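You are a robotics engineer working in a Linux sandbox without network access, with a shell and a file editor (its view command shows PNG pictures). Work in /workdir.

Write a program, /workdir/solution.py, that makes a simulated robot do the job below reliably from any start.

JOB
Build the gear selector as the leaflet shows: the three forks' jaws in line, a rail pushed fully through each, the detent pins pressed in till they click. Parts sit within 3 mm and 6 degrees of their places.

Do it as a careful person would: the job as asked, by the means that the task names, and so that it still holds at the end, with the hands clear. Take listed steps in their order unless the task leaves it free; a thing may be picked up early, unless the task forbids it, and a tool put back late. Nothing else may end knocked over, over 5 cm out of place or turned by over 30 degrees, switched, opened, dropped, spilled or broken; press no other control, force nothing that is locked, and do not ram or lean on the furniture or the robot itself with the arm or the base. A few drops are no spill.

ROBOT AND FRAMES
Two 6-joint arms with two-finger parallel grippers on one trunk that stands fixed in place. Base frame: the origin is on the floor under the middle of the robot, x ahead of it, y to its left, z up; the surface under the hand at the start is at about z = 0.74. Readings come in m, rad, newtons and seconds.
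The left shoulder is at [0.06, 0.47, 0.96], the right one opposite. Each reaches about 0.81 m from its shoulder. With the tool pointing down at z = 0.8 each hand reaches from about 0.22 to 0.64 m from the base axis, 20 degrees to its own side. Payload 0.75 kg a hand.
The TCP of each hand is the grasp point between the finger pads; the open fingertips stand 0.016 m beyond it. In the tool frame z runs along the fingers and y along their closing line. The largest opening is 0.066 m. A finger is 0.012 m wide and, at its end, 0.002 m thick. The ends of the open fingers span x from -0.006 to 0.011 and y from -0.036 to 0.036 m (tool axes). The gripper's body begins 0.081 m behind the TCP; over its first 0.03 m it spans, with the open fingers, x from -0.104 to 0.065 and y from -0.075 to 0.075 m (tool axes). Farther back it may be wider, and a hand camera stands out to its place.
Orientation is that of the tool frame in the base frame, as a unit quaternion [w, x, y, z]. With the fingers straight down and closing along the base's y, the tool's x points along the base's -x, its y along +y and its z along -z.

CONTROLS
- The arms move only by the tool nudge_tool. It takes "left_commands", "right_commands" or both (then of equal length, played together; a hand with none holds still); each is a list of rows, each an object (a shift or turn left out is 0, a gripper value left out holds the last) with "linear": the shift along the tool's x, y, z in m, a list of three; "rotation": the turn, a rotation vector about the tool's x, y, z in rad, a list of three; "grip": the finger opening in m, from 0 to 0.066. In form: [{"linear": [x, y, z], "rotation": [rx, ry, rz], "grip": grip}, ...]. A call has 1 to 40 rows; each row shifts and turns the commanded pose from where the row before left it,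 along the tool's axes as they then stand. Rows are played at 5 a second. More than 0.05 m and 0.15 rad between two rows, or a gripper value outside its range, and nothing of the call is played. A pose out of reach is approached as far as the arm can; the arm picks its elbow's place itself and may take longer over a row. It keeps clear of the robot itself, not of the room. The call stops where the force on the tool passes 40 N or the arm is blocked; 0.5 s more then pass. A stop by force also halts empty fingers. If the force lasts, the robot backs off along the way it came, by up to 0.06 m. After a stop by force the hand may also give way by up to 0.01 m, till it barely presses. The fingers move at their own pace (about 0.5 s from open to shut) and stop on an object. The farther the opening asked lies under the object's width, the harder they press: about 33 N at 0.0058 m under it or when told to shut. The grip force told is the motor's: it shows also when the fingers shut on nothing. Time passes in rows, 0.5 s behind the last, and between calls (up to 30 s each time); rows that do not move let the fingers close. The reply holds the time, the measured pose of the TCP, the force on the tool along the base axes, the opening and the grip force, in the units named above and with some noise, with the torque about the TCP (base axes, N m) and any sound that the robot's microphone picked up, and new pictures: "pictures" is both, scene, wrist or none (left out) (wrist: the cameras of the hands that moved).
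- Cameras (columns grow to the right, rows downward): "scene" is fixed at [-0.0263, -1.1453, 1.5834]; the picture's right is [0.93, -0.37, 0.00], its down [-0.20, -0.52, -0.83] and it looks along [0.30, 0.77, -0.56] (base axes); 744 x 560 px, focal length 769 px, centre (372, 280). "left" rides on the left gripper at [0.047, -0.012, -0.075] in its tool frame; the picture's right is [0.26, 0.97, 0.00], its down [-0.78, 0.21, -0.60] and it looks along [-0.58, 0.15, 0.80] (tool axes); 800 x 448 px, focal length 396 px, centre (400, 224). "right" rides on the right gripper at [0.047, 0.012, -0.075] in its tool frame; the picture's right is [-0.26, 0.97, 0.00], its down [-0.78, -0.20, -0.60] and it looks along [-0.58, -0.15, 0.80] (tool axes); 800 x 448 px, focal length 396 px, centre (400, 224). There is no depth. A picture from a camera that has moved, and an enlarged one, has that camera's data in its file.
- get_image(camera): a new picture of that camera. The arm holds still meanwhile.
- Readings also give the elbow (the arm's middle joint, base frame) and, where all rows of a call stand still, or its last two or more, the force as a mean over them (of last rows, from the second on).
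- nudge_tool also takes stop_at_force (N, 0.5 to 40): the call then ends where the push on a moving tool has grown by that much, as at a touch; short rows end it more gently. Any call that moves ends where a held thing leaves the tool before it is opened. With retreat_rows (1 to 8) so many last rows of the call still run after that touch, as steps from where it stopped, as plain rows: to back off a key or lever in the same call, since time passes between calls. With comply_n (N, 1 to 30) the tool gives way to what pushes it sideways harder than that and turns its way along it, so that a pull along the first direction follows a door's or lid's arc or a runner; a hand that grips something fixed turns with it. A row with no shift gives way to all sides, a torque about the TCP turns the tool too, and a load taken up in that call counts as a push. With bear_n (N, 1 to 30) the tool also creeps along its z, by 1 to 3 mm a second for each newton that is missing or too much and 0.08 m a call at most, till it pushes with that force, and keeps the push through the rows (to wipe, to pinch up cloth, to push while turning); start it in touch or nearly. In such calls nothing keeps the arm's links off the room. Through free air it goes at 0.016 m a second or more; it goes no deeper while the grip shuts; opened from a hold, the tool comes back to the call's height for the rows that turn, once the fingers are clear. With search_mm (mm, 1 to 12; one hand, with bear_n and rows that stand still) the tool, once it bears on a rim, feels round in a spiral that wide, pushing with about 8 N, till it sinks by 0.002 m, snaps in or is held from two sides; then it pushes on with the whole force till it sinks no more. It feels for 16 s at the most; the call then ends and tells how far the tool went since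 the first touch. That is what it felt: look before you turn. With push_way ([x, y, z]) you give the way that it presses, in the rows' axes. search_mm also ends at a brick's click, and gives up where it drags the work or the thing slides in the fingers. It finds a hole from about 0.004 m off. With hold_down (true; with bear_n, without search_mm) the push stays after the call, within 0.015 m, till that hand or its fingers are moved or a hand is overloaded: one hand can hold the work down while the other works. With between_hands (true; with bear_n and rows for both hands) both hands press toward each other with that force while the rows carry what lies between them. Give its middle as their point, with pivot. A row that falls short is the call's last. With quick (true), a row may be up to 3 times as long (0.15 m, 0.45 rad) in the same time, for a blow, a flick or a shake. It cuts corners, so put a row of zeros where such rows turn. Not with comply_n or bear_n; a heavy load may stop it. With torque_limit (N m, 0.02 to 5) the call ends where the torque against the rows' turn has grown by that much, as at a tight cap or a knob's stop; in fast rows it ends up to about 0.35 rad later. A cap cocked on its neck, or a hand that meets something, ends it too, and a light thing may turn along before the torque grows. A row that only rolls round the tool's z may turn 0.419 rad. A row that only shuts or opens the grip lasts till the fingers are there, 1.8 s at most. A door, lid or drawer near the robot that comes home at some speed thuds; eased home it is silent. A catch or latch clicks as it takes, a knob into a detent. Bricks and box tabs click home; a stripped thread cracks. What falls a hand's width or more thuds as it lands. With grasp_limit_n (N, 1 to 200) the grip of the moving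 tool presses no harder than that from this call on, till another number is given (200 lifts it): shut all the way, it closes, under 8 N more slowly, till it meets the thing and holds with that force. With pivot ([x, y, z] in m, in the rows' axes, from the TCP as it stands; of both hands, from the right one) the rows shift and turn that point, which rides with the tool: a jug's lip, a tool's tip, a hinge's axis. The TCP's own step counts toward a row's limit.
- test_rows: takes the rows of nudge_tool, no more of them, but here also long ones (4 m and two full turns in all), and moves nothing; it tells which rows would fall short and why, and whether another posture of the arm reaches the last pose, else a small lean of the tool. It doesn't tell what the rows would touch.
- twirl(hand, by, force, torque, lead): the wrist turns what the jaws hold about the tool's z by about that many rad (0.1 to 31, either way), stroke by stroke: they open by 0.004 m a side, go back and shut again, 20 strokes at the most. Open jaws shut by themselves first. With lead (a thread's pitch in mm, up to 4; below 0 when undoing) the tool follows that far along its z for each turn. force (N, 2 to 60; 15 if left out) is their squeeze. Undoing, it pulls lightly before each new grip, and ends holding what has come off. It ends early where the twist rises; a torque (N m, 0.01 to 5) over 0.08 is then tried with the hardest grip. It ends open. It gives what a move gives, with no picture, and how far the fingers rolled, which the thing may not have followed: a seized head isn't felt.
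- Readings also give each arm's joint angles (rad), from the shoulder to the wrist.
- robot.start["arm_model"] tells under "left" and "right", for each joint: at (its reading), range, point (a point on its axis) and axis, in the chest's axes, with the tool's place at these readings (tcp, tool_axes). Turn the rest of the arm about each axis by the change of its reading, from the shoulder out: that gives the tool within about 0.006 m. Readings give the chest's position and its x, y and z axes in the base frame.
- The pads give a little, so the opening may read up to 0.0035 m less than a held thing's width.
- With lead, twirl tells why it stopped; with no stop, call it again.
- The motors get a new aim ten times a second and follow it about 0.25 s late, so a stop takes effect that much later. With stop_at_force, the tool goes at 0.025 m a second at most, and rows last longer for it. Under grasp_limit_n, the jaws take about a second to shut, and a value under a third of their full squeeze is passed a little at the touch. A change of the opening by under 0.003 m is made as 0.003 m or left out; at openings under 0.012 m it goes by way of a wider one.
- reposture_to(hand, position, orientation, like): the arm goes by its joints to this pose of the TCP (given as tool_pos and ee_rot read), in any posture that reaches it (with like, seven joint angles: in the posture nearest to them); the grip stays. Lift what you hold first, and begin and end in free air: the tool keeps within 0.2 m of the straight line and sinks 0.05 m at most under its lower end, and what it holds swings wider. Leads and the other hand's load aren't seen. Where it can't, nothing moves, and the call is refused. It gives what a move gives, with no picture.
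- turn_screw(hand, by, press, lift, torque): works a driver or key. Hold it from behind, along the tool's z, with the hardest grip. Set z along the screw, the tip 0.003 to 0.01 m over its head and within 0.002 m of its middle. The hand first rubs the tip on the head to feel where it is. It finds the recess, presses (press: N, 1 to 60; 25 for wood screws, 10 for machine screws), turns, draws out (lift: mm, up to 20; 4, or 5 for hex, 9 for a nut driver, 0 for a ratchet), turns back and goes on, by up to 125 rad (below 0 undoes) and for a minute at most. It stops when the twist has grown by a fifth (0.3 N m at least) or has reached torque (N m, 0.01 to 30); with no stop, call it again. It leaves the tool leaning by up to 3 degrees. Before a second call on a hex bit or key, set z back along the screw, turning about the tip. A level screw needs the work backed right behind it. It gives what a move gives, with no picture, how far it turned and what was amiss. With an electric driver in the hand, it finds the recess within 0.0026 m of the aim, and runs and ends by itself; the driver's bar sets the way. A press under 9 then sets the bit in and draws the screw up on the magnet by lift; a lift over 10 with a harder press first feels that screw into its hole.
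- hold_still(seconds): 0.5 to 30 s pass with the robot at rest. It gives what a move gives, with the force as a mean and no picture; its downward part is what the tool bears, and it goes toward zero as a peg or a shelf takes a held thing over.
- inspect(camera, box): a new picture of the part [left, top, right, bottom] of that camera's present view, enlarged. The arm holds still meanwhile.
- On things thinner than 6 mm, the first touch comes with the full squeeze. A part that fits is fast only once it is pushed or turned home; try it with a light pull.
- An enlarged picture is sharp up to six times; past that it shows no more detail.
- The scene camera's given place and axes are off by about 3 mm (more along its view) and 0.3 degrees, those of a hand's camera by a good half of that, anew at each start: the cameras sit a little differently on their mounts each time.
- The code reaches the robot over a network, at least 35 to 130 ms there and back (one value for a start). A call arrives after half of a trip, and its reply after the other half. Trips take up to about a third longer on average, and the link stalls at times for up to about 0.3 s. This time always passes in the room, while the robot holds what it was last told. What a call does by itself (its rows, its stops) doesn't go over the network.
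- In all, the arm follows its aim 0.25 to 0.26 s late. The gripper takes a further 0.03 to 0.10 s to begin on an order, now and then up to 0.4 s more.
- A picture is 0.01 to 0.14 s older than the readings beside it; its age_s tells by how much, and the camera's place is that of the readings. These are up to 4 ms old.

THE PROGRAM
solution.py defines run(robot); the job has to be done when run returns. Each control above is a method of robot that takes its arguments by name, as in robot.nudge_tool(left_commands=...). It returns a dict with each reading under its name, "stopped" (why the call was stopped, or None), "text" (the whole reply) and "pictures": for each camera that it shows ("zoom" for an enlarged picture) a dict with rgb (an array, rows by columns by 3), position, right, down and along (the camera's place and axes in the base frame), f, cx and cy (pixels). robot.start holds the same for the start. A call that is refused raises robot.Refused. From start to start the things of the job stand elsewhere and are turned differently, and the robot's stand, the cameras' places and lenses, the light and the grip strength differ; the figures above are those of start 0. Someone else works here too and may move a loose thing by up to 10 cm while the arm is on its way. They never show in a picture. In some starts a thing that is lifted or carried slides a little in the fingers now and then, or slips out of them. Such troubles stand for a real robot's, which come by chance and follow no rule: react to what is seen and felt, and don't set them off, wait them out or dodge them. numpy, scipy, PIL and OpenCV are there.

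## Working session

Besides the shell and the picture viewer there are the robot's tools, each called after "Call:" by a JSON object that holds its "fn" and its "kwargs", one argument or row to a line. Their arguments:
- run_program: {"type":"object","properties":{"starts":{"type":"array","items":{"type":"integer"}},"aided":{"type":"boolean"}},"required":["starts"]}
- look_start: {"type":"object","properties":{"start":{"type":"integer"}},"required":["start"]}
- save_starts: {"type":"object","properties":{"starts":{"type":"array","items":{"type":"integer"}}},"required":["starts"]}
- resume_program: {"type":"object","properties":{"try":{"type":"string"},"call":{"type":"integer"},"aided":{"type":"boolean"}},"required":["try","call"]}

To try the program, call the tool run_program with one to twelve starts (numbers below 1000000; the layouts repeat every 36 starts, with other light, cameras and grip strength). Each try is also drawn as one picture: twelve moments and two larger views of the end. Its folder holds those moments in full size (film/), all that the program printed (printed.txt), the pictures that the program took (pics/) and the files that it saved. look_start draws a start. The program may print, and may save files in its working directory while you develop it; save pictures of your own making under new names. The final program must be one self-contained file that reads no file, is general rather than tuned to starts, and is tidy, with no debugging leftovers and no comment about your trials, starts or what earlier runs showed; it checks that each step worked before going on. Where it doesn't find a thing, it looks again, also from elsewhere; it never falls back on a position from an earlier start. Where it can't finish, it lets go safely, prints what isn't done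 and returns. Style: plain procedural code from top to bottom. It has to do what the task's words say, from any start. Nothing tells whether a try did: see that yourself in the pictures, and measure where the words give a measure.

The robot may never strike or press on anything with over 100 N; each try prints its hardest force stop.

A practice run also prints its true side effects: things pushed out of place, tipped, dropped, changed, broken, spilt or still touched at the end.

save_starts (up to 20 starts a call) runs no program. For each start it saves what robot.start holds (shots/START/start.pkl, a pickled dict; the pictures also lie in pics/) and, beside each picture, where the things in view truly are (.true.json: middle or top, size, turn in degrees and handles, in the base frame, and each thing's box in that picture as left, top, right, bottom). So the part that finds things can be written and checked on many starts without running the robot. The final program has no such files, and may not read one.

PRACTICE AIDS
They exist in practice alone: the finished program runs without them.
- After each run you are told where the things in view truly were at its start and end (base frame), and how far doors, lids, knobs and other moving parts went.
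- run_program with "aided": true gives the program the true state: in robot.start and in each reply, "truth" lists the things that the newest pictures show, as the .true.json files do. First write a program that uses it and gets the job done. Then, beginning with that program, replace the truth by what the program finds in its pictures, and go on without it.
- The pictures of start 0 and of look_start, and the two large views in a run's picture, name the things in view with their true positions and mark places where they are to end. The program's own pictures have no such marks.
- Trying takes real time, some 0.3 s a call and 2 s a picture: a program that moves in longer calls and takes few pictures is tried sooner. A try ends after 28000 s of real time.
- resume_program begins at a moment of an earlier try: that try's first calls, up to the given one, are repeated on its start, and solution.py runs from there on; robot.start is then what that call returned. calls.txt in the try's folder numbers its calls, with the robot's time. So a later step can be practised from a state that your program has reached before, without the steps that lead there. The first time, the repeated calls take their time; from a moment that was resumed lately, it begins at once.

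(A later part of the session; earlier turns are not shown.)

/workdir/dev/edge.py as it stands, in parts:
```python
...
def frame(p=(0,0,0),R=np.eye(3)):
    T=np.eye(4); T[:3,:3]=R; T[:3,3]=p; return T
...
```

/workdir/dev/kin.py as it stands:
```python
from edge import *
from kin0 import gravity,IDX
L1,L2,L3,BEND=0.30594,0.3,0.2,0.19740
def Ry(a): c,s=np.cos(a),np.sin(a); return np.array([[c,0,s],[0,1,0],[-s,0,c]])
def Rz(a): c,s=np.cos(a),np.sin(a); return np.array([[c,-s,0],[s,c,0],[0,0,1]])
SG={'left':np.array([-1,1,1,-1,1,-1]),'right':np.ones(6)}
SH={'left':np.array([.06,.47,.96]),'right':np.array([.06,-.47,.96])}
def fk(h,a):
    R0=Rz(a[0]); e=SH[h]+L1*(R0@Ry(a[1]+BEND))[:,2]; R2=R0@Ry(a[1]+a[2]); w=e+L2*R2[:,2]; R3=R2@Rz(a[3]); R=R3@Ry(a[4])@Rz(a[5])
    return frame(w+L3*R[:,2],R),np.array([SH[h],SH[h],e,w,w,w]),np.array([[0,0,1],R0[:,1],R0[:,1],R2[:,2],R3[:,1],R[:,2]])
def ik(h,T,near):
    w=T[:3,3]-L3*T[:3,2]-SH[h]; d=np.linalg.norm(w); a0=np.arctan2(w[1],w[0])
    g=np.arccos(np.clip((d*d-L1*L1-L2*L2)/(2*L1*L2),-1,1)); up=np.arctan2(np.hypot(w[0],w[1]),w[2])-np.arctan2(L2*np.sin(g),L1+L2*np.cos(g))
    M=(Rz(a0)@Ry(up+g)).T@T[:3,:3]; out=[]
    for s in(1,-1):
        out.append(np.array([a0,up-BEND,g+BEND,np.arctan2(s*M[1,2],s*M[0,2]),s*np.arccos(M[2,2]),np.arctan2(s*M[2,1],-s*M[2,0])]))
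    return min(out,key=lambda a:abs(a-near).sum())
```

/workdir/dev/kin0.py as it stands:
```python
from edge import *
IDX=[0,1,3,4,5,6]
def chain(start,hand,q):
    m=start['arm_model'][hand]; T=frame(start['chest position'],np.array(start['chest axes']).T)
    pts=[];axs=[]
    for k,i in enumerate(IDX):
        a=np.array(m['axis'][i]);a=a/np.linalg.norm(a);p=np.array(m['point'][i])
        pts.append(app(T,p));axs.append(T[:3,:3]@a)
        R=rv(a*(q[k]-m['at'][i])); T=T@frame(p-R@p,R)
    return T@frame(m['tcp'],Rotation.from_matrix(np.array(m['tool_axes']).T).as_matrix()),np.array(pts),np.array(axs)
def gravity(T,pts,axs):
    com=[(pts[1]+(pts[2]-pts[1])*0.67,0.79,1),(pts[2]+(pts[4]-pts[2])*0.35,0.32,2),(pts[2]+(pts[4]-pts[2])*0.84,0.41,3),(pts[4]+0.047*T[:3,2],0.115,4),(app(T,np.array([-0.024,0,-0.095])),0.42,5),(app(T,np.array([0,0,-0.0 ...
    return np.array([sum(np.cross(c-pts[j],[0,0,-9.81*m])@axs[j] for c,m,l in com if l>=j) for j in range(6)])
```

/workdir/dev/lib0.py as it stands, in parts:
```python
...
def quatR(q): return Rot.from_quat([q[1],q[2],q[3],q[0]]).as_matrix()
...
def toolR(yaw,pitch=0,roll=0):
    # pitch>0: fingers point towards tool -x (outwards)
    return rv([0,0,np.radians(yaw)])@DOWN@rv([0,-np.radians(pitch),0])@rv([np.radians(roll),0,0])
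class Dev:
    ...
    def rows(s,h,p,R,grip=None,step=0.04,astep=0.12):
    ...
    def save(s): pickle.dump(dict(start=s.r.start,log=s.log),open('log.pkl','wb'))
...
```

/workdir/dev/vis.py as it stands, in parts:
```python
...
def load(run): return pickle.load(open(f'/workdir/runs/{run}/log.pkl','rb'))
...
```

View /workdir/tmp/a.png

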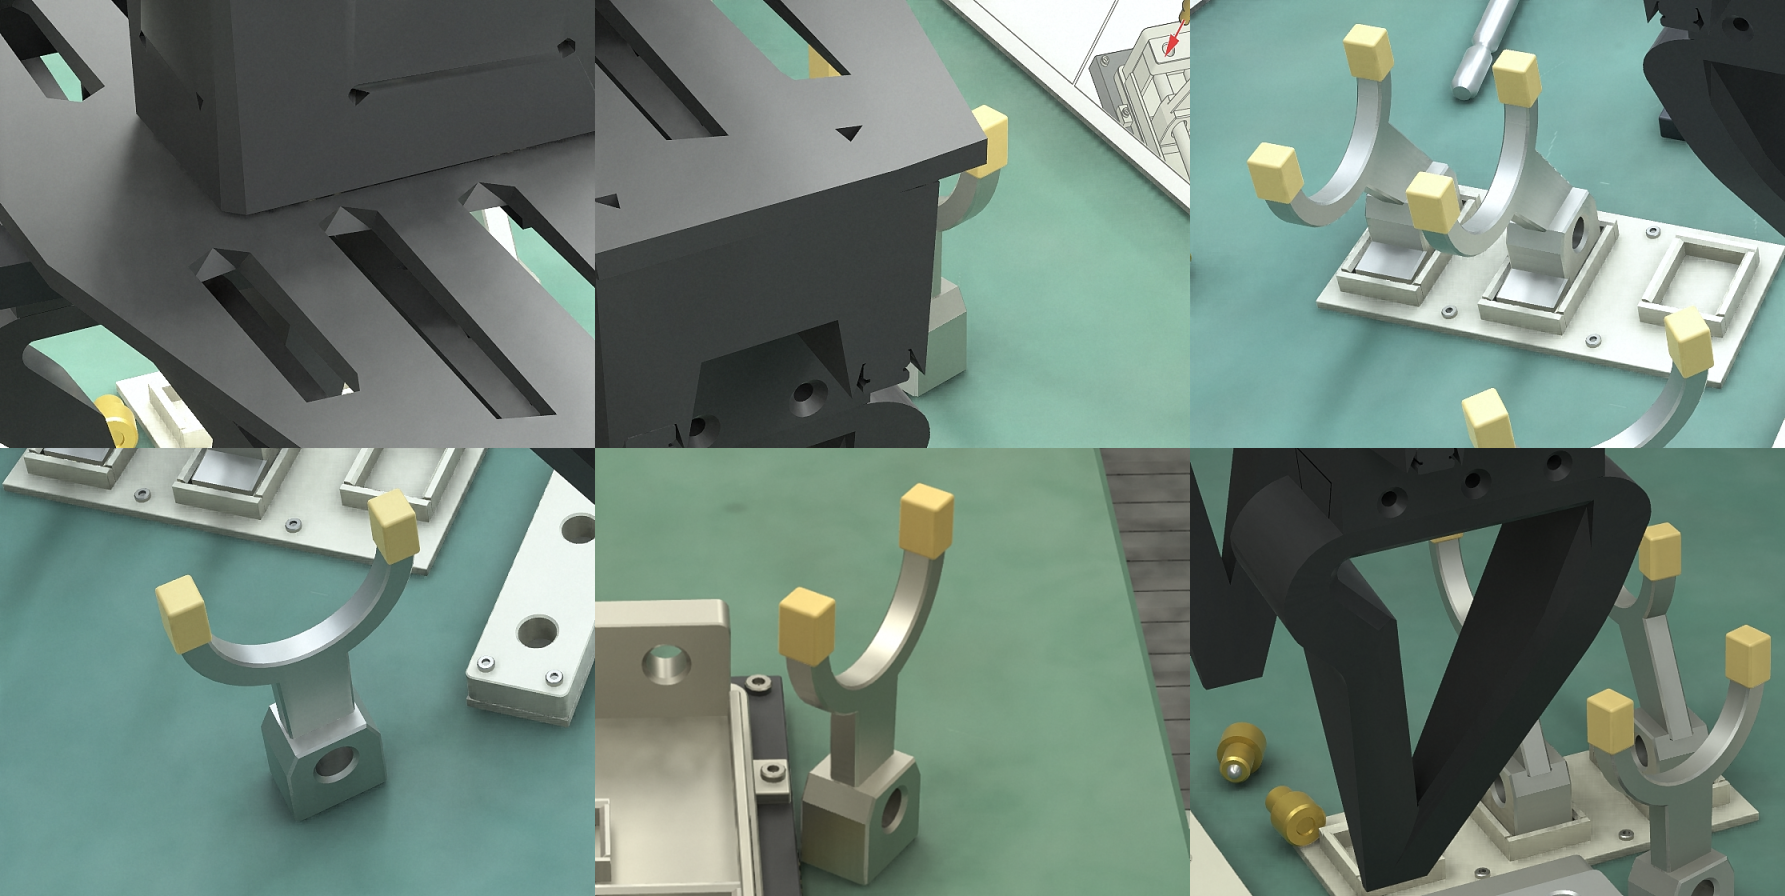

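```bash
cd /workdir/dev; cat > t9.py <<'E'
from vis import *
import kin, json, glob
from kin import *
from lib0 import quatR
np.set_printoptions(linewidth=200,suppress=True,precision=1,formatter={'float':lambda x:'%6.1f'%x})
kin.L1,kin.L2,kin.L3,kin.BEND=0.3059,0.3001,0.1997,0.1959
prev=None;n=0
for e in load('008_start4')['log'][:32]:
    h=e['hand'];r=e['reply']; a=np.array(r[h+'_joint angles'])[IDX]*SG[h]; T,pts,axs=fk(h,a)
    ar=ik(h,frame(r[h+'_tool_pos'],quatR(r[h+'_ee_rot'])),a)
    if prev is not None: print('%5s'%e['tag'],'dc',np.clip((e['a']-prev[0])*1e3,-99,99),'dr',np.clip((ar-prev[1])*1e3,-99,99),'r-c',(ar-e['a'])*1e3)
    prev=(e['a'],ar)
names=set()
for f in glob.glob('/workdir/shots/*/pics/*.true.json'):
    names|={t['name'] for t in json.load(open(f))['things']}
print(names)
E
python3 t9.py
```

```text
 None dc [ -99.0  -81.4   99.0  -99.0  -99.0   99.0] dr [ -99.0  -46.4   99.0  -99.0  -99.0   99.0] r-c [   3.1   41.3   -7.0    9.7   10.6   -7.3]
    0 dc [   0.0    0.0    0.0    0.0    0.0    0.0] dr [  -0.1   -0.6    0.8   -0.0   -0.3    0.0] r-c [   2.9   40.7   -6.2    9.7   10.3   -7.3]
 0.03 dc [  -4.0   10.2   -4.6    8.0   28.0   11.0] dr [  -3.9   -1.2    3.4    1.4   16.9   12.7] r-c [   3.1   29.3    1.9    3.1   -0.8   -5.5]
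0.015 dc [  -3.3   -9.4   -4.6    0.3   11.7    8.3] dr [  -3.9   -1.3   -1.4    0.5    6.1    8.7] r-c [   2.4   37.4    5.1    3.2   -6.4   -5.1]
0.008 dc [  -2.9    6.8   -0.5    3.1   -6.3   -6.3] dr [  -2.3    0.1   -0.3    0.4    0.9   -2.7] r-c [   3.1   30.7    5.3    0.5    0.7   -1.5]
 None dc [  99.0   99.0  -99.0   99.0  -99.0  -99.0] dr [  99.0   99.0  -99.0   99.0  -99.0  -99.0] r-c [  -2.5    4.7   13.3   -0.8    2.9    7.7]
    0 dc [   0.0    0.0    0.0    0.0    0.0    0.0] dr [   0.2    0.8   -1.9    0.1    1.1   -0.1] r-c [  -2.4    5.5   11.4   -0.7    4.0    7.6]
 0.03 dc [  -6.9   28.4    5.5   16.0   -5.6  -18.2] dr [  -2.7   25.2   -0.7   13.0  -10.4  -25.6] r-c [   1.9    2.3    5.1   -3.6   -0.8    0.3]
0.015 dc [  -9.8   -9.6    3.1  -11.6  -14.4   10.0] dr [ -10.3    4.0   -1.1   -3.1  -10.2    6.3] r-c [   1.4   15.8    0.9    4.9    3.4   -3.4]
0.008 dc [  -6.4   -0.8   -0.2    1.9    0.1    7.0] dr [  -3.4   -0.6    1.2   -4.9   -0.6   11.2] r-c [   4.4   16.0    2.2   -2.0    2.7    0.8]
 None dc [ -24.2   50.7  -91.2   99.0   99.0   17.9] dr [ -27.9   39.0  -81.7   99.0   99.0   13.7] r-c [   0.8    4.4   11.7   -4.1  -10.0   -3.3]
    0 dc [   0.0    0.0    0.0    0.0    0.0    0.0] dr [  -0.7    0.3   -0.8    1.8    0.6   -0.4] r-c [   0.1    4.7   10.9   -2.3   -9.4   -3.7]
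 0.03 dc [ -29.2  -12.2  -29.4   19.6  -23.4  -26.6] dr [ -28.1   -0.4  -32.3   19.8  -10.3  -17.8] r-c [   1.2   16.5    7.9   -2.1    3.7    5.0]
0.015 dc [  14.5   -1.6   -5.4  -13.5   -3.3   -4.0] dr [  10.3   -1.2   -5.6   -9.3   -2.0   -3.2] r-c [  -2.9   16.9    7.8    2.1    5.0    5.9]
0.008 dc [   0.4   -7.9   -5.6   -4.6   -1.0   -3.2] dr [   3.0    2.5   -5.0   -7.5   -1.3   -4.8] r-c [  -0.3   27.3    8.5   -0.8    4.7    4.3]
  rep dc [ -67.8  -99.0   99.0   99.0  -99.0    5.6] dr [ -68.3  -99.0   99.0   99.0  -99.0  -10.7] r-c [  -0.7   42.8   -1.8    7.2   10.0  -12.1]
    0 dc [   0.0    0.0    0.0    0.0    0.0    0.0] dr [  -0.2   -1.9    1.5   -3.6   -6.3    4.6] r-c [  -0.9   40.9   -0.3    3.6    3.7   -7.5]
 0.03 dc [  24.2   22.0   17.6  -26.8   28.6    6.9] dr [  23.8   -0.5   18.8  -27.2   23.1   13.8] r-c [  -1.3   18.3    0.9    3.2   -1.8   -0.6]
0.015 dc [ -12.4   -7.4    3.6   -3.4   -1.6    9.1] dr [  -5.5   -0.4    7.6   -9.6   -5.3    8.8] r-c [   5.7   25.2    4.9   -3.0   -5.5   -0.9]
0.008 dc [   5.2    0.7    4.7   -1.5    7.6    1.7] dr [  -2.3    0.2    3.9    6.4    6.9   -3.1] r-c [  -1.8   24.7    4.1    4.9   -6.2   -5.6]
 None dc [  99.0  -99.0  -55.6  -99.0   99.0  -44.0] dr [  99.0  -99.0  -49.6  -99.0   99.0  -38.4] r-c [  -2.5   31.4   10.1    1.7   -2.1    0.0]
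    0 dc [   0.0    0.0    0.0    0.0    0.0    0.0] dr [   0.3   -0.4   -2.5    2.0    3.3   -1.6] r-c [  -2.2   31.0    7.5    3.7    1.3   -1.6]
 0.03 dc [ -17.7  -14.5   -2.1   19.1  -22.9   28.1] dr [ -13.1  -11.8   -0.8   10.6  -16.6   24.0] r-c [   2.4   33.8    8.8   -4.8    7.6   -5.7]
0.015 dc [  13.3   -7.7    4.2   -4.2    5.9  -12.4] dr [  10.2   -7.7    1.1   -1.5   -2.1   -0.2] r-c [  -0.7   33.7    5.7   -2.0   -0.4    6.5]
0.008 dc [  -0.5    1.4    2.0    3.1    6.3   -4.1] dr [   0.5   -2.0   -1.6    2.3    6.5   -9.6] r-c [   0.2   30.3    2.1   -2.8   -0.2    1.1]
 None dc [ -99.0   99.0  -99.0   99.0    7.0   99.0] dr [ -99.0   99.0  -99.0   99.0    4.7   99.0] r-c [   3.4    3.7   15.6   -9.3   -2.5   -4.6]
    0 dc [   0.0    0.0    0.0    0.0    0.0    0.0] dr [  -0.8    0.8   -0.7    2.1    0.5   -0.9] r-c [   2.6    4.5   14.9   -7.2   -2.1   -5.5]
 0.03 dc [  27.1  -20.8    1.1   10.7   -0.4   24.8] dr [  24.2    0.3   -8.7    6.5    2.4   37.2] r-c [  -0.3   25.6    5.1  -11.4    0.7    6.8]
0.015 dc [   7.1   11.5  -11.6   -9.1  -13.0    9.9] dr [   3.4    0.2   -9.6   -0.6   -2.4   -0.1] r-c [  -4.0   14.3    7.2   -2.9   11.3   -3.1]
0.008 dc [   7.4   -7.8    4.6    3.6    6.5   -3.7] dr [   7.7   -1.1    1.9    1.1   -3.8    1.2] r-c [  -3.8   21.0    4.4   -5.5    1.0    1.8]
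 None dc [  99.0  -99.0  -99.0  -99.0  -99.0  -93.2] dr [  99.0  -99.0  -99.0  -99.0  -99.0  -89.7] r-c [  -2.1   37.1   12.6   -1.6    5.1    5.3]
{'detent pin', 'leaflet', 'shift rail', 'straight fork', 'cranked fork'}
```

```bash
cd /workdir; cat > solution.py <<'E'
import sys; sys.path.insert(0,'/workdir/dev')
from lib0 import *
import kin
from kin import *
kin.L1,kin.L2,kin.L3,kin.BEND=0.3059,0.3001,0.1997,0.1959
def run(robot):
    d=Dev(robot)
    def quat(R): x=Rot.from_matrix(R).as_quat(); return [x[3],*x[:3]]
    h='right'
    T=frame([0.38,-0.2,1.05],toolR(20)); a=ik(h,T,np.array([0,0,1,0,1,0])); q=list(a*SG[h]); q.insert(2,0.)
    r=robot.reposture_to(hand=h,position=list(T[:3,3]),orientation=quat(T[:3,:3]),like=q); d.cmd[h]=(T[:3,3],T[:3,:3])
    def step(tag,dz,n=1,hold=0,**k):
        p,R=d.cmd[h]; p=p+[0,0,dz*n]; rows=[{'linear':list(R.T@[0,0,dz])}]*n+[{}]*hold; d.cmd[h]=(p,R)
        r=robot.nudge_tool(right_commands=rows,**k); d.log.append(dict(tag=tag,hand=h,cmd=d.cmd[h],reply=r))
    step('pre',-0.01,3,2)
    for tag,dz,n,hold,k in(('zero',0,1,0,{}),('0.02',-2e-5,1,0,{}),('0.2',-2e-4,1,0,{}),('1',-1e-3,1,0,{}),('1h',-1e-3,1,3,{}),('0.2x5',-2e-4,5,0,{}),('3',-3e-3,1,0,{}),('1s',-1e-3,1,0,dict(stop_at_force=30)),('1x3',-1e-3,3,0,{})):
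        for i in range(10): step(tag,dz,n,hold,**k)
    d.save()
E
cat > dev/t10.py <<'E'
from vis import *
import kin,sys
from kin import *
from lib0 import quatR
np.set_printoptions(linewidth=200,suppress=True,precision=1,formatter={'float':lambda x:'%5.1f'%x})
kin.L1,kin.L2,kin.L3,kin.BEND=0.3059,0.3001,0.1997,0.1959
G={}
for e in load(sys.argv[1])['log']:
    h=e['hand'];r=e['reply']; a=np.array(r[h+'_joint angles'])[IDX]*SG[h]
    T=frame(r[h+'_tool_pos'],quatR(r[h+'_ee_rot'])); ar=ik(h,T,a); ac=ik(h,frame(*e['cmd']),a)
    G.setdefault(e['tag'],[]).append(np.r_[ar-ac,T[:3,3]-e['cmd'][0],r['t']/1e3]*1e3)
for k,v in G.items():
    v=np.array(v); print('%6s'%k,'mean',v.mean(0)[:9],'sd',v.std(0)[:9],'dt',np.diff(v[:,9]).mean().round(2) if len(v)>1 else '')
print(np.array(G['0.2'])[:,:9]); print(np.array(G['1'])[:,:9])
E
```

```text
(no output)
```

Call:
{"fn": "run_program", "kwargs": {
  "starts": [4]
}}

```text
start 4: the program ran to its end; ended at 96 s after 92 calls; force stops 0; side effects: none; picture: runs/009_start4/film.png
truly, at the start (base frame, m): cranked fork middle [0.505, 0.176, 0.799], turned 0.0 degrees; straight fork middle [0.422, 0.275, 0.795], turned -45.0 degrees; cranked fork middle [0.565, 0.176, 0.799], turned 0.0 degrees; shift rail middle [0.538, -0.146, 0.749], turned -95.0 degrees; shift rail middle [0.404, -0.327, 0.747], turned -113.0 degrees; shift rail middle [0.604, -0.049, 0.747], turned -82.0 degrees; detent pin middle [0.305, 0.135, 0.749], turned 137.0 degrees; detent pin middle [0.652, 0.19, 0.749], turned -91.0 degrees; detent pin middle [0.277, 0.236, 0.749], turned -44.0 degrees
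truly, at the end (base frame, m): cranked fork middle [0.505, 0.176, 0.799], turned 0.0 degrees; straight fork middle [0.422, 0.275, 0.795], turned -45.0 degrees; cranked fork middle [0.565, 0.176, 0.799], turned 0.0 degrees; shift rail middle [0.538, -0.146, 0.749], turned -95.0 degrees; shift rail middle [0.404, -0.327, 0.747], turned -113.0 degrees; shift rail middle [0.604, -0.049, 0.747], turned -82.0 degrees; detent pin middle [0.305, 0.135, 0.749], turned 137.0 degrees; detent pin middle [0.652, 0.19, 0.749], turned -91.0 degrees; detent pin middle [0.277, 0.236, 0.749], turned -44.0 degrees; leaflet middle [0.786, -0.16, 0.873], turned -103.0 degrees
```

```bash
cd /workdir/dev; python3 t10.py $(ls ../runs | tail -1)
```

```text
   pre mean [  4.6  36.3  -0.3  -1.8   4.5   1.8  -0.2   1.9 -15.1] sd [  0.0   0.0   0.0   0.0   0.0   0.0   0.0   0.0   0.0] dt 
  zero mean [  4.3  35.0   1.0  -2.1   4.0   1.6  -0.3   1.6 -14.9] sd [  0.2   0.8   0.8   0.5   0.7   0.2   0.1   0.1   0.1] dt 0.84
  0.02 mean [  4.6  32.4   1.9  -3.4   3.4   3.1  -0.3   1.4 -14.1] sd [  0.2   1.1   0.5   0.5   0.5   1.1   0.1   0.1   0.3] dt 0.82
   0.2 mean [  4.1  28.5   1.0  -3.8   4.4   3.8  -0.3   1.0 -12.2] sd [  0.8   1.6   0.6   1.1   0.8   0.9   0.1   0.1   0.7] dt 0.82
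     1 mean [  1.2  24.0  -2.0  -1.2   3.9  -1.9   0.5   0.8  -9.5] sd [  0.5   1.4   1.6   0.6   1.3   0.6   0.3   0.2   0.9] dt 0.82
    1h mean [  0.3  19.6  -1.8  -0.8   4.7  -0.6   0.2   0.1  -7.7] sd [  0.6   1.9   0.9   0.7   0.8   1.0   0.2   0.3   0.6] dt 1.42
 0.2x5 mean [ -0.2  13.9  -1.1  -0.7   4.7  -1.5  -0.1  -0.3  -5.5] sd [  0.3   1.6   1.6   0.7   1.0   1.1   0.2   0.2   0.6] dt 1.63
     3 mean [ -0.3   3.3  -1.9   0.1   5.4  -1.4  -0.3  -0.4  -0.8] sd [  0.4   4.1   2.3   0.4   1.9   0.6   0.3   0.3   1.2] dt 0.82
    1s mean [ -0.4   2.3  -0.7   0.3   4.0  -3.1  -0.4  -0.5  -0.8] sd [  0.3   1.0   0.7   0.6   0.7   0.4   0.2   0.2   0.4] dt 0.82
   1x3 mean [ -0.7   2.6  -2.5   1.1   5.7  -3.7  -0.3  -0.4  -0.4] sd [  0.2   1.0   1.4   0.4   1.1   0.3   0.2   0.2   0.3] dt 1.22
[[  4.6  31.2   0.8  -3.8   5.0   4.0  -0.4   1.2 -13.3]
 [  5.1  29.9   1.6  -4.8   3.7   4.9  -0.4   1.2 -13.0]
 [  4.9  29.7   1.6  -4.8   4.0   4.7  -0.4   1.1 -12.9]
 [  4.9  29.1   1.7  -4.8   4.4   4.7  -0.5   1.0 -12.7]
 [  4.7  28.9   1.5  -4.8   5.0   4.5  -0.5   0.9 -12.5]
 [  4.5  29.0   0.2  -4.8   6.0   4.4  -0.4   0.9 -12.2]
 [  3.3  27.0   1.3  -2.4   3.2   2.9  -0.2   1.0 -11.7]
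 [  3.1  26.8   1.0  -2.4   3.7   2.7  -0.2   0.9 -11.5]
 [  3.1  26.7   0.4  -2.4   4.4   2.7  -0.2   0.9 -11.3]
 [  2.9  26.4   0.1  -2.4   4.9   2.5  -0.2   0.8 -11.1]]
[[  2.2  26.4   0.8  -0.8   3.3  -2.7  -0.1   0.9 -11.3]
 [  1.7  26.0  -1.6  -0.8   6.1  -3.2   0.0   0.7 -10.4]
 [  1.1  25.3  -3.7  -0.1   6.2  -1.9   0.4   0.9  -9.5]
 [  0.9  24.3  -2.0  -1.1   3.7  -2.0   0.6   0.7  -9.6]
 [  1.5  23.9  -1.0  -1.1   3.2  -1.3   0.3   0.8  -9.7]
 [  1.8  23.2  -2.5  -2.1   3.6  -0.9   0.5   0.9  -9.0]
 [  0.5  23.7  -0.5  -1.1   2.8  -2.3   0.5   0.4  -9.8]
 [  1.0  23.2  -2.5  -2.1   3.6  -1.7   0.7   0.6  -9.0]
 [  0.9  22.0  -2.1  -1.4   1.7  -1.9   0.8   0.8  -8.6]
 [  0.9  22.1  -5.3  -1.3   4.7  -1.5   0.9   0.9  -7.7]]
```

```bash
cd /workdir; cat > solution.py <<'E'
import sys; sys.path.insert(0,'/workdir/dev')
from lib0 import *
import kin
from kin import *
kin.L1,kin.L2,kin.L3,kin.BEND=0.3059,0.3001,0.1997,0.1959
def run(robot):
    d=Dev(robot)
    def quat(R): x=Rot.from_matrix(R).as_quat(); return [x[3],*x[:3]]
    h='right'
    T=frame([0.40,-0.2,0.92],toolR(20,20)); a=ik(h,T,np.array([0,0,1,0,1,0])); q=list(a*SG[h]); q.insert(2,0.)
    r=robot.reposture_to(hand=h,position=list(T[:3,3]),orientation=quat(T[:3,:3]),like=q); d.cmd[h]=(T[:3,3],T[:3,:3])
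    def step(tag,da,hold=1):
        a[:]+=da; T=fk(h,a)[0]; rows=d.rows(h,T[:3,3],T[:3,:3],step=0.05,astep=0.15)+[{}]*hold
        r=robot.nudge_tool(right_commands=rows); d.log.append(dict(tag=tag,hand=h,cmd=d.cmd[h],reply=r,a=a.copy()))
    step('pre',np.zeros(6),3)
    for j,amp in((0,3),(1,12),(2,6),(3,6),(4,6)):
        for s in [1]*4+[-1]*4+[1]*2: step(str(j),np.eye(6)[j]*amp*s*1e-3)
    d.save()
E
cat > dev/t10.py <<'E'
from vis import *
import kin,sys
from kin import *
from lib0 import quatR
np.set_printoptions(linewidth=200,suppress=True,precision=1,formatter={'float':lambda x:'%5.1f'%x})
kin.L1,kin.L2,kin.L3,kin.BEND=0.3059,0.3001,0.1997,0.1959
prev=None
for e in load(sys.argv[1])['log']:
    h=e['hand'];r=e['reply']; a=np.array(r[h+'_joint angles'])[IDX]*SG[h]
    T=frame(r[h+'_tool_pos'],quatR(r[h+'_ee_rot'])); ar=ik(h,T,a)
    if prev is not None: print(e['tag'],'%4.0f'%((e['a']-prev[0]).sum()*1e3),'dr',(ar-prev[1])*1e3,'r-c',(ar-e['a'])*1e3)
    prev=(e['a'],ar)
E
```

```text
(no output)
```

Call:
{"fn": "run_program", "kwargs": {
  "starts": [4]
}}

```text
start 4: the program ran to its end; ended at 55 s after 52 calls; force stops 0; side effects: none; picture: runs/010_start4/film.png
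truly, at the start (base frame, m): cranked fork middle [0.505, 0.176, 0.799], turned 0.0 degrees; straight fork middle [0.422, 0.275, 0.795], turned -45.0 degrees; cranked fork middle [0.565, 0.176, 0.799], turned 0.0 degrees; shift rail middle [0.538, -0.146, 0.749], turned -95.0 degrees; shift rail middle [0.404, -0.327, 0.747], turned -113.0 degrees; shift rail middle [0.604, -0.049, 0.747], turned -82.0 degrees; detent pin middle [0.305, 0.135, 0.749], turned 137.0 degrees; detent pin middle [0.652, 0.19, 0.749], turned -91.0 degrees; detent pin middle [0.277, 0.236, 0.749], turned -44.0 degrees
truly, at the end (base frame, m): cranked fork middle [0.505, 0.176, 0.799], turned 0.0 degrees; straight fork middle [0.422, 0.275, 0.795], turned -45.0 degrees; cranked fork middle [0.565, 0.176, 0.799], turned 0.0 degrees; shift rail middle [0.538, -0.146, 0.749], turned -95.0 degrees; shift rail middle [0.404, -0.327, 0.747], turned -113.0 degrees; shift rail middle [0.604, -0.049, 0.747], turned -82.0 degrees; detent pin middle [0.305, 0.135, 0.749], turned 137.0 degrees; detent pin middle [0.652, 0.19, 0.749], turned -91.0 degrees; detent pin middle [0.277, 0.236, 0.749], turned -44.0 degrees; leaflet middle [0.786, -0.16, 0.873], turned -103.0 degrees
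```

```bash
cd /workdir/dev; python3 t10.py $(ls ../runs | tail -1)
```

```text
0    3 dr [ -1.0  -0.1   0.2   0.3  -0.2  -1.1] r-c [ -0.2  37.3   0.3   0.5   3.0   1.9]
0    3 dr [  0.1  -1.5   2.6  -2.0  -2.6   1.7] r-c [ -3.0  35.8   2.9  -1.6   0.3   3.6]
0    3 dr [  3.5  -0.2  -1.3   1.0   3.1   0.2] r-c [ -2.5  35.6   1.7  -0.6   3.5   3.8]
0    3 dr [  3.1  -0.3   0.4  -2.5  -1.3   2.8] r-c [ -2.5  35.3   2.1  -3.1   2.1   6.5]
0   -3 dr [  0.2  -0.6   0.5   0.4   0.0  -2.0] r-c [  0.7  34.7   2.6  -2.8   2.2   4.5]
0   -3 dr [ -0.4  -0.4   0.2   0.6   0.0  -2.7] r-c [  3.3  34.3   2.8  -2.2   2.2   1.8]
0   -3 dr [ -3.6  -1.1   1.6   1.7  -1.1  -6.5] r-c [  2.7  33.2   4.4  -0.5   1.1  -4.8]
0   -3 dr [  0.6   0.4  -1.4  -3.5   2.6   8.5] r-c [  6.4  33.6   3.0  -4.0   3.7   3.7]
0    3 dr [ -0.2  -0.3  -0.4  -0.2   0.7   1.8] r-c [  3.1  33.4   2.6  -4.2   4.4   5.5]
0    3 dr [ -0.9  -1.0   1.1   2.9  -1.6  -4.6] r-c [ -0.7  32.4   3.7  -1.3   2.8   1.0]
1   12 dr [  0.6   0.4  -0.3  -2.0  -4.2   4.2] r-c [ -0.1  20.7   3.4  -3.3  -1.3   5.2]
1   12 dr [ -0.8  -0.6   1.3   6.4  -1.7  -4.7] r-c [ -0.9   8.2   4.6   3.2  -3.1   0.5]
1   12 dr [ -0.5   5.5  -1.4   0.4   3.3  -0.4] r-c [ -1.4   1.6   3.3   3.6   0.2   0.1]
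1   12 dr [  1.3  15.9   0.7  -4.8   5.1   5.3] r-c [ -0.1   5.5   4.0  -1.2   5.4   5.5]
1  -12 dr [ -0.6   0.3  -0.9   2.1   2.0  -2.1] r-c [ -0.7  17.8   3.1   0.8   7.4   3.4]
1  -12 dr [  0.6  -0.0  -0.2  -2.7  -3.4  -3.8] r-c [ -0.1  29.8   2.9  -1.9   4.0  -0.4]
1  -12 dr [ -0.8  -5.2   0.9   2.5  -4.3  -2.3] r-c [ -0.9  36.6   3.8   0.6  -0.2  -2.7]
1  -12 dr [  0.5  -9.3  -0.4   2.5   1.1  -0.1] r-c [ -0.4  39.4   3.4   3.1   0.8  -2.8]
1   12 dr [ -0.1  -0.9   1.9   3.0  -5.1  -3.4] r-c [ -0.5  26.4   5.3   6.0  -4.2  -6.3]
1   12 dr [  0.1   0.6  -0.9  -2.2   1.6   1.4] r-c [ -0.3  15.0   4.4   3.8  -2.7  -4.8]
2    6 dr [ -0.3  -0.1   5.9   1.2  -4.3  -2.3] r-c [ -0.6  14.9   4.3   5.0  -6.9  -7.2]
2    6 dr [ -0.3  -0.0   0.9  -4.7   6.6  10.6] r-c [ -0.9  14.9  -0.9   0.3  -0.3   3.4]
2    6 dr [ -0.0   0.4   4.6  -1.4   0.5  -0.8] r-c [ -0.9  15.3  -2.3  -1.1   0.2   2.5]
2    6 dr [  0.6  -1.2   7.0  -4.0  -1.6   3.7] r-c [ -0.3  14.1  -1.3  -5.1  -1.4   6.2]
2   -6 dr [  0.5   0.6  -1.0  -0.3   3.5   0.7] r-c [  0.2  14.7   3.7  -5.5   2.1   6.9]
2   -6 dr [  0.1   0.7  -1.5  -0.3   3.6   0.0] r-c [  0.3  15.4   8.3  -5.8   5.7   6.9]
2   -6 dr [ -0.2   0.6  -3.0   2.8  -1.5   0.0] r-c [  0.1  15.9  11.2  -3.0   4.2   6.9]
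2   -6 dr [ -0.3  -1.0  -7.2   8.4  -0.8 -14.3] r-c [ -0.2  15.0  10.1   5.4   3.4  -7.4]
2    6 dr [ -0.3  -0.4   0.3   0.6  -2.7  -0.5] r-c [ -0.5  14.6   4.4   6.0   0.7  -7.9]
2    6 dr [  1.2   0.1   3.1  -6.7  -2.8  13.8] r-c [  0.8  14.6   1.4  -0.7  -2.1   5.9]
3    6 dr [ -0.4   0.1  -0.2   5.7   2.3  -1.9] r-c [  0.4  14.7   1.2  -1.0   0.3   4.1]
3    6 dr [  0.3   0.4  -0.3  -0.6   2.7   0.5] r-c [  0.7  15.1   0.9  -7.6   3.0   4.5]
3    6 dr [ -1.2   0.1  -0.4  18.6   0.2 -12.9] r-c [ -0.5  15.2   0.5   5.1   3.3  -8.4]
3    6 dr [ -0.1   0.2   0.2  -1.9   0.4  11.4] r-c [ -0.6  15.3   0.6  -2.8   3.7   3.0]
3   -6 dr [  0.2  -0.0   0.4  -0.1  -0.4   0.3] r-c [ -0.4  15.3   1.1   3.1   3.3   3.3]
3   -6 dr [  0.2  -1.0   1.0  -7.0  -1.2  -1.6] r-c [ -0.2  14.3   2.1   2.1   2.1   1.7]
3   -6 dr [ -0.2  -0.0   0.1   0.4  -0.1  -2.4] r-c [ -0.4  14.3   2.1   8.5   1.9  -0.7]
3   -6 dr [  0.2   0.6   0.4 -12.6  -4.2   0.2] r-c [ -0.1  14.9   2.5   2.0  -2.2  -0.5]
3    6 dr [  0.4   0.9  -1.1   5.2   4.9  -3.3] r-c [  0.2  15.8   1.4   1.2   2.7  -3.8]
3    6 dr [ -1.7  -0.4   0.8   6.2  -3.7   1.1] r-c [ -1.4  15.3   2.2   1.4  -1.0  -2.8]
4    6 dr [  1.8  -0.2   0.6   2.8   3.0  -0.1] r-c [  0.4  15.1   2.8   4.1  -4.0  -2.9]
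4    6 dr [ -0.7  -0.9   1.4   1.1   6.8  -1.5] r-c [ -0.2  14.2   4.2   5.2  -3.2  -4.3]
4    6 dr [ -0.0   1.1  -1.7  -0.4   3.3  -0.1] r-c [ -0.3  15.3   2.6   4.9  -5.8  -4.4]
4    6 dr [ -0.0  -0.4   0.8   0.7   6.7  -1.0] r-c [ -0.3  14.9   3.3   5.6  -5.1  -5.4]
4   -6 dr [  0.9  -0.1   0.4  -2.5   1.0   2.4] r-c [  0.5  14.8   3.8   3.0   1.9  -3.0]
4   -6 dr [ -0.5   0.3   0.1  -3.3  -3.5   1.8] r-c [  0.0  15.1   3.8  -0.3   4.4  -1.2]
4   -6 dr [ -1.0   0.9  -0.9   3.6  -9.5  -0.5] r-c [ -1.0  16.0   2.9   3.3   0.9  -1.7]
4   -6 dr [  0.5  -0.7   1.5  -2.1  -2.2   2.1] r-c [ -0.4  15.2   4.4   1.2   4.6   0.4]
4    6 dr [  0.2   0.2  -0.3  -0.1   0.1   0.2] r-c [ -0.2  15.4   4.1   1.2  -1.3   0.6]
4    6 dr [  0.1  -0.5   1.2  -1.5   7.7   0.5] r-c [ -0.2  15.0   5.2  -0.4   0.4   1.1]
```

```bash
cd /workdir; df -h . | tail -1; python3 - <<'E'
import pickle,numpy as np,cv2
print(cv2.__version__,np.__version__)
d=pickle.load(open('tmp/t3.pkl','rb'))
P=d[0] if isinstance(d,(tuple,list)) else d['P']
print({k:round(float(v),1) for k,v in P.items()})
s=pickle.load(open('shots/0/start.pkl','rb'))
print({k:(v if k not in('pictures','text','arm_model') else '') for k,v in s.items() if 'left' in k or 'chest' in k})
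print({k:v for k,v in s['pictures']['left'].items() if k!='rgb'})
for i in range(0,36,1):
    s=pickle.load(open(f'shots/{i}/start.pkl','rb')); print(i,np.round(s['pictures']['scene']['position'],2),np.round(s['left_tool_pos'],2),np.round(s['right_tool_pos'],2),end=' | ' if i%2==0 else '\n')
E
```

```text
/dev/vda        252G  3.6G   78G   5% /
4.12.0 2.3.5
{'px': 75.8, 'py': 121.8, 'pz': 11.4, 'fx': 64.0, 'fy': 101.1, 'fz': 19.0, 'wx': 57.9, 'ro': -101.8, 'ri': -88.3, 'li': 83.3, 'lo': 95.7, 'wz': 54.0, 'lz': 59.5, 'bt': 59.3, 'bx': 57.9, 'fy0': -107.1, 'so': 60.6, 'by': 58.0, 'bz': 48.4, 'sz': 29.0, 'by1': 83.4, 'si': 57.5, 'hz': 39.1, 'hr': 7.6, 'ty': 70.0, 'tr': 6.1, 'tz': 58.8, 'sp': 38.0, 'sx': 68.0, 'sy': 114.1, 'sr': 4.0, 'szz': 14.1, 'cx': 70.1, 'cy1': 55.0, 'cy2': -60.0, 'cz': 18.1, 'cr': 3.0, 'kz': 27.2, 'kz2': 26.0, 'mx': 19.2, 'mx2': 16.3, 'my': -20.0, 'mh': 15.3, 'mh2': 12.3, 'ny': 22.0, 'nx': 4.7, 'nx2': 7.7, 'qy': -62.1, 'ax0': 1.0, 'ax1': 169.0, 'ay0': 173.1, 'ay1': 247.0, 'az': 3.3, 'apx': 22.7, 'apy': 206.4, 'apw': 14.6, 'aph': 19.6, 'apz': 12.3, 'apy2': 240.1, 'asy0': 178.8, 'asy1': 239.2, 'asz': 6.0, 'asr': 3.5, 'bx0': -68.1, 'bx1': -32.0, 'by0': 153.1, 'by2': 297.2, 'bzz': 15.1, 'bhx': -50.1, 'bhy': 224.9, 'bhd': 48.0, 'bhr': 6.5, 'rx0': 70.1, 'rx1': 190.3, 'ry0': -340.3, 'ry1': -190.2, 'rz': 3.0}
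{'left_tool_pos': [0.2871, 0.0404, 1.0465], 'left_ee_rot': [-0.003, 0.001, 1.0, 0.006], 'left_ft_force': [0.0, 0.2, -0.3], 'left_torque': [-0.02, -0.01, -0.02], 'left_opening': 0.066, 'left_gripper_force': 0.0, 'left_joint angles': [1.084, 0.487, 0.0, 0.922, 0.002, 1.749, 1.082], 'left_elbow': [0.1499, 0.3002, 1.197], 'chest position': [0.0001, -0.0, 0.9599], 'chest axes': [[1.0, 0.0004, 0.0], [-0.0004, 1.0, 0.0], [0.0, 0.0, 1.0]]}
{'position': array([0.2407, 0.027 , 1.1226]), 'right': array([-0.2535,  0.9673,  0.0123]), 'down': array([0.7804, 0.1969, 0.5935]), 'along': array([ 0.5716,  0.16  , -0.8048]), 'f': 395.6, 'cx': 400.0, 'cy': 224.0, 'age_s': 0.025}
0 [-0.03 -1.15  1.58] [0.29 0.04 1.05] [ 0.33 -0.26  1.08] | 1 [ 0.16 -0.73  1.37] [0.35 0.27 1.03] [ 0.29 -0.02  1.06]
2 [0.45 0.75 1.4 ] [0.3  0.18 1.08] [ 0.35 -0.08  1.04] | 3 [ 0.2  -0.95  1.81] [0.32 0.15 1.04] [ 0.33 -0.14  1.03]
4 [0.18 0.67 1.35] [0.32 0.15 1.05] [ 0.34 -0.09  1.03] | 5 [-0.34  0.62  1.78] [0.44 0.35 1.01] [ 0.34 -0.09  0.99]
6 [0.05 0.75 1.76] [0.3  0.74 1.01] [ 0.28 -0.08  1.05] | 7 [ 0.16 -0.65  1.56] [0.32 0.15 1.05] [ 0.34 -0.09  1.02]
8 [ 0.11 -0.81  1.35] [0.34 0.1  0.97] [ 0.32 -0.15  1.02] | 9 [-0.04  1.13  2.07] [0.34 0.24 1.05] [ 0.28 -0.07  1.06]
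10 [0.06 0.76 1.83] [0.33 0.13 1.05] [ 0.36 -0.21  1.01] | 11 [-0.03  0.67  1.77] [0.33 0.71 1.05] [ 0.33 -0.13  1.03]
12 [-0.09  1.33  1.85] [0.41 0.29 1.05] [ 0.35 -0.07  0.97] | 13 [-0.43  0.57  1.52] [0.28 0.06 1.05] [ 0.34 -0.24  1.07]
14 [ 0.21 -0.85  1.49] [0.35 0.07 1.  ] [ 0.35 -0.24  1.06] | 15 [-0.07  1.01  1.52] [0.39 0.35 1.04] [ 0.35 -0.06  0.97]
16 [-0.07  0.6   1.93] [0.27 0.09 1.08] [ 0.33 -0.12  1.02] | 17 [ 0.2  -0.61  1.57] [0.33 0.13 1.05] [ 0.33 -0.13  1.01]
18 [0.2  0.49 1.44] [0.28 0.06 1.05] [ 0.3  -0.19  1.09] | 19 [-0.24  0.7   2.27] [0.32 0.15 1.04] [ 0.27 -0.1   1.07]
20 [-0.14 -0.65  1.88] [0.39 0.24 1.03] [ 0.39 -0.15  0.97] | 21 [-0.06 -0.86  1.42] [0.35 0.   0.97] [ 0.37 -0.37  1.1 ]
22 [ 0.33 -0.68  1.51] [0.4  0.25 1.06] [ 0.35 -0.04  0.97] | 23 [0.26 0.67 1.56] [0.29 0.2  1.11] [ 0.29 -0.06  1.06]
24 [-0.01  0.94  1.57] [0.31 0.18 1.08] [ 0.34 -0.11  1.01] | 25 [ 0.19 -0.66  1.48] [0.34 0.24 1.1 ] [ 0.28 -0.08  1.05]
26 [-0.29  0.7   2.22] [0.39 0.14 0.97] [ 0.37 -0.19  1.01] | 27 [ 0.2  -0.74  1.35] [0.35 0.24 1.08] [ 0.28 -0.09  1.07]
28 [-0.38  0.67  2.23] [0.31 0.17 1.06] [ 0.35 -0.06  0.97] | 29 [ 0.04 -0.89  1.37] [0.29 0.04 1.06] [ 0.35 -0.22  1.  ]
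30 [ 0.02 -0.53  1.61] [0.43 0.31 1.05] [ 0.34 -0.1   0.97] | 31 [ 0.12 -0.8   1.38] [0.36 0.2  1.03] [ 0.33 -0.11  1.03]
32 [-0.29  0.7   2.28] [0.37 0.19 1.01] [ 0.27 -0.11  1.07] | 33 [-0.07  0.55  1.92] [0.32 0.15 1.01] [ 0.34 -0.11  1.02]
34 [-0.12 -0.52  1.62] [0.37 0.28 1.06] [ 0.35 -0.06  0.97] | 35 [-0.08  0.39  1.53] [0.37 0.25 1.05] [ 0.35 -0.04  0.97]
```

```bash
mkdir -p /workdir/src && cd /workdir/src && cat > 10_base.py <<'E'
"""Builds the gear selector: three forks, then three rails, then three detent pins.

Lengths are in mm and angles in rad. The world frame is the housing's: its origin lies on the bench under
the middle of the black plate, y runs along the rails towards the pin holes, z is up. The housing and the
racks serve as a calibration target, from which the arms' joint errors and the cameras' places are found.
"""
import heapq
from itertools import product
from types import SimpleNamespace as Record

import cv2
import numpy as np
from numpy.linalg import inv, norm
from scipy.spatial.transform import Rotation

HANDS = ("left", "right")
OTHER = {"left": "right", "right": "left"}
X, Y, Z = np.eye(3)
DEG = np.pi / 180
S = Record()  # all that is known during one run


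class Trouble(Exception):
    """A step that could not be done as planned."""


# ---------------------------------------------------------------------------------------------- geometry

def unit(v):
    return v / np.maximum(norm(v, axis=-1, keepdims=True), 1e-12)


def pose(p=(0, 0, 0), R=np.eye(3)):
    T = np.eye(4)
    T[:3, :3], T[:3, 3] = R, p
    return T


def shift(x=0.0, y=0.0, z=0.0):
    return pose((x, y, z))


def turn(axis, angle):
    """The turn about coordinate axis 0, 1 or 2; an array of angles gives an array of poses."""
    i, j = (axis + 1) % 3, (axis + 2) % 3
    T = np.zeros(np.shape(angle) + (4, 4))
    T[..., axis, axis] = T[..., 3, 3] = 1
    T[..., i, i] = T[..., j, j] = np.cos(angle)
    T[..., j, i] = np.sin(angle)
    T[..., i, j] = -np.sin(angle)
    return T


def from_twist(x):
    return pose(x[:3], Rotation.from_rotvec(x[3:]).as_matrix())


def to_twist(T):
    return np.r_[T[:3, 3], Rotation.from_matrix(T[:3, :3]).as_rotvec()]


def adjoint(T):
    """Carries a small twist from the frame T into the frame that T is given in."""
    R = T[:3, :3]
    return np.block([[R, np.cross(T[:3, 3], R.T).T], [np.zeros((3, 3)), R]])


def carry(T, points):
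    return points @ np.swapaxes(T[..., :3, :3], -1, -2) + (T[..., None, :3, 3] if T.ndim > 2 else T[:3, 3])


def along_z(p, z, y):
    """The pose at p with its z along z and its y as near to y as can be."""
    z = unit(np.asarray(z, float))
    x = unit(np.cross(y, z) + 1e-9 * X)
    return pose(p, np.c_[x, np.cross(z, x), z])


def box(x0, x1, y0, y1, z0, z1):
    """One box as a set of boxes. Each has five rows: its three axes, its middle, its half sizes."""
    low, high = np.array([x0, y0, z0], float), np.array([x1, y1, z1], float)
    return np.array([[X, Y, Z, (low + high) / 2, abs(high - low) / 2]])


def carry_boxes(T, boxes):
    out = boxes.copy()
    out[:, :4] = boxes[:, :4] @ T[:3, :3].T
    out[:, 3] += T[:3, 3]
    return out


def box_coordinates(points, boxes):
    axes = boxes[:, :3].reshape(-1, 3)
    middles = (axes * np.repeat(boxes[:, 3], 3, axis=0)).sum(1)
    return (points @ axes.T - middles).reshape(points.shape[:-1] + (len(boxes), 3))


def box_distance(points, boxes):
    """The distance from each point to the nearest box, below 0 inside one."""
    q = abs(box_coordinates(points, boxes)) - boxes[:, 4]
    return (norm(np.maximum(q, 0), axis=-1) + np.minimum(q.max(-1), 0)).min(-1)


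def hidden(points, eye, boxes):
    """Which points a box hides from the eye."""
    if not len(boxes) or not len(points):
        return np.zeros(len(points), bool)
    start = box_coordinates(points, boxes)
    way = box_coordinates(eye, boxes) - start + 1e-9
    middle, half = -start / way, boxes[:, 4] / abs(way)
    enter, leave = (middle - half).max(2), (middle + half).min(2)
    return ((enter < leave) & (leave > 0) & (enter < 1)).any(1)


# -------------------------------------------------------------------------------------------------- arms

BENCH_HEIGHT = 740.0
SHOULDER = {"left": np.array([60.0, 470.0, 959.9]), "right": np.array([60.0, -470.0, 959.9])}
JOINT_SIGN = {"left": np.array([-1, 1, 1, -1, 1, -1]), "right": np.ones(6)}
JOINT_INDEX = [0, 1, 3, 4, 5, 6]
UPPER_ARM, FOREARM, HAND_LENGTH, ELBOW_BEND = 305.9, 300.1, 199.7, 0.1959
JOINT_LOW = np.array([-2.2, -1.7, 0.40, -2.95, 0.22, -2.95])
JOINT_HIGH = np.array([2.2, 1.15, 2.95, 2.95, 2.1, 2.95])


def links(hand, q):
    """Base-frame poses of the turret, upper arm, forearm, wrist and tool; q may hold many postures."""
    turret = pose(SHOULDER[hand]) @ turn(2, q[..., 0])
    upper = turret @ turn(1, q[..., 1] + ELBOW_BEND)
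    fore = upper @ shift(z=UPPER_ARM) @ turn(1, q[..., 2] - ELBOW_BEND)
    wrist = fore @ shift(z=FOREARM) @ turn(2, q[..., 3])
    tool = wrist @ turn(1, q[..., 4]) @ turn(2, q[..., 5]) @ shift(z=HAND_LENGTH)
    return turret, upper, fore, wrist, tool


def joint_twists(frames):
    """Each joint's axis as a column: the twist that a unit turn of it gives to the rest of the arm."""
    turret, upper, fore, wrist, tool = frames
    axes = np.array([turret[:3, 2], upper[:3, 1], fore[:3, 1], wrist[:3, 2], wrist[:3, 1], tool[:3, 2]])
    points = np.array([T[:3, 3] for T in (turret, upper, fore, wrist, wrist, wrist)])
    return np.c_[np.cross(points, axes), axes].T


def solve_joints(hand, T):
    """The posture for one or many base-frame tool poses; past full stretch the elbow comes out straight."""
    w = T[..., :3, 3] - HAND_LENGTH * T[..., :3, 2] - SHOULDER[hand]
    waist = np.arctan2(w[..., 1], w[..., 0])
    cosine = ((w * w).sum(-1) - UPPER_ARM ** 2 - FOREARM ** 2) / (2 * UPPER_ARM * FOREARM)
    bend = np.arccos(np.clip(cosine, -1, 1))
    lean = (np.arctan2(norm(w[..., :2], axis=-1), w[..., 2])
            - np.arctan2(FOREARM * np.sin(bend), UPPER_ARM + FOREARM * np.cos(bend)))
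    M = turn(1, -lean - bend) @ turn(2, -waist) @ T
    return np.stack([waist, lean - ELBOW_BEND, bend + ELBOW_BEND, np.arctan2(M[..., 1, 2], M[..., 0, 2]),
                     np.arccos(np.clip(M[..., 2, 2], -1, 1)), np.arctan2(M[..., 2, 1], -M[..., 2, 0])], -1)


def tool_pose(hand, q=None):
    """The tool's true world pose, at the true posture q or as the arm stands."""
    return S.base @ links(hand, posture(hand) if q is None else q)[-1]


def posture(hand):
    return S.arm[hand].reading + S.errors[JOINT_ERRORS[hand]]


def posture_for(hand, T):
    return solve_joints(hand, inv(S.base) @ T)


def in_range(hand, q):
    reading = q - S.errors[JOINT_ERRORS[hand]]
    return ((reading > JOINT_LOW) & (reading < JOINT_HIGH)).all(-1)


E
```

```text
(no output)
```

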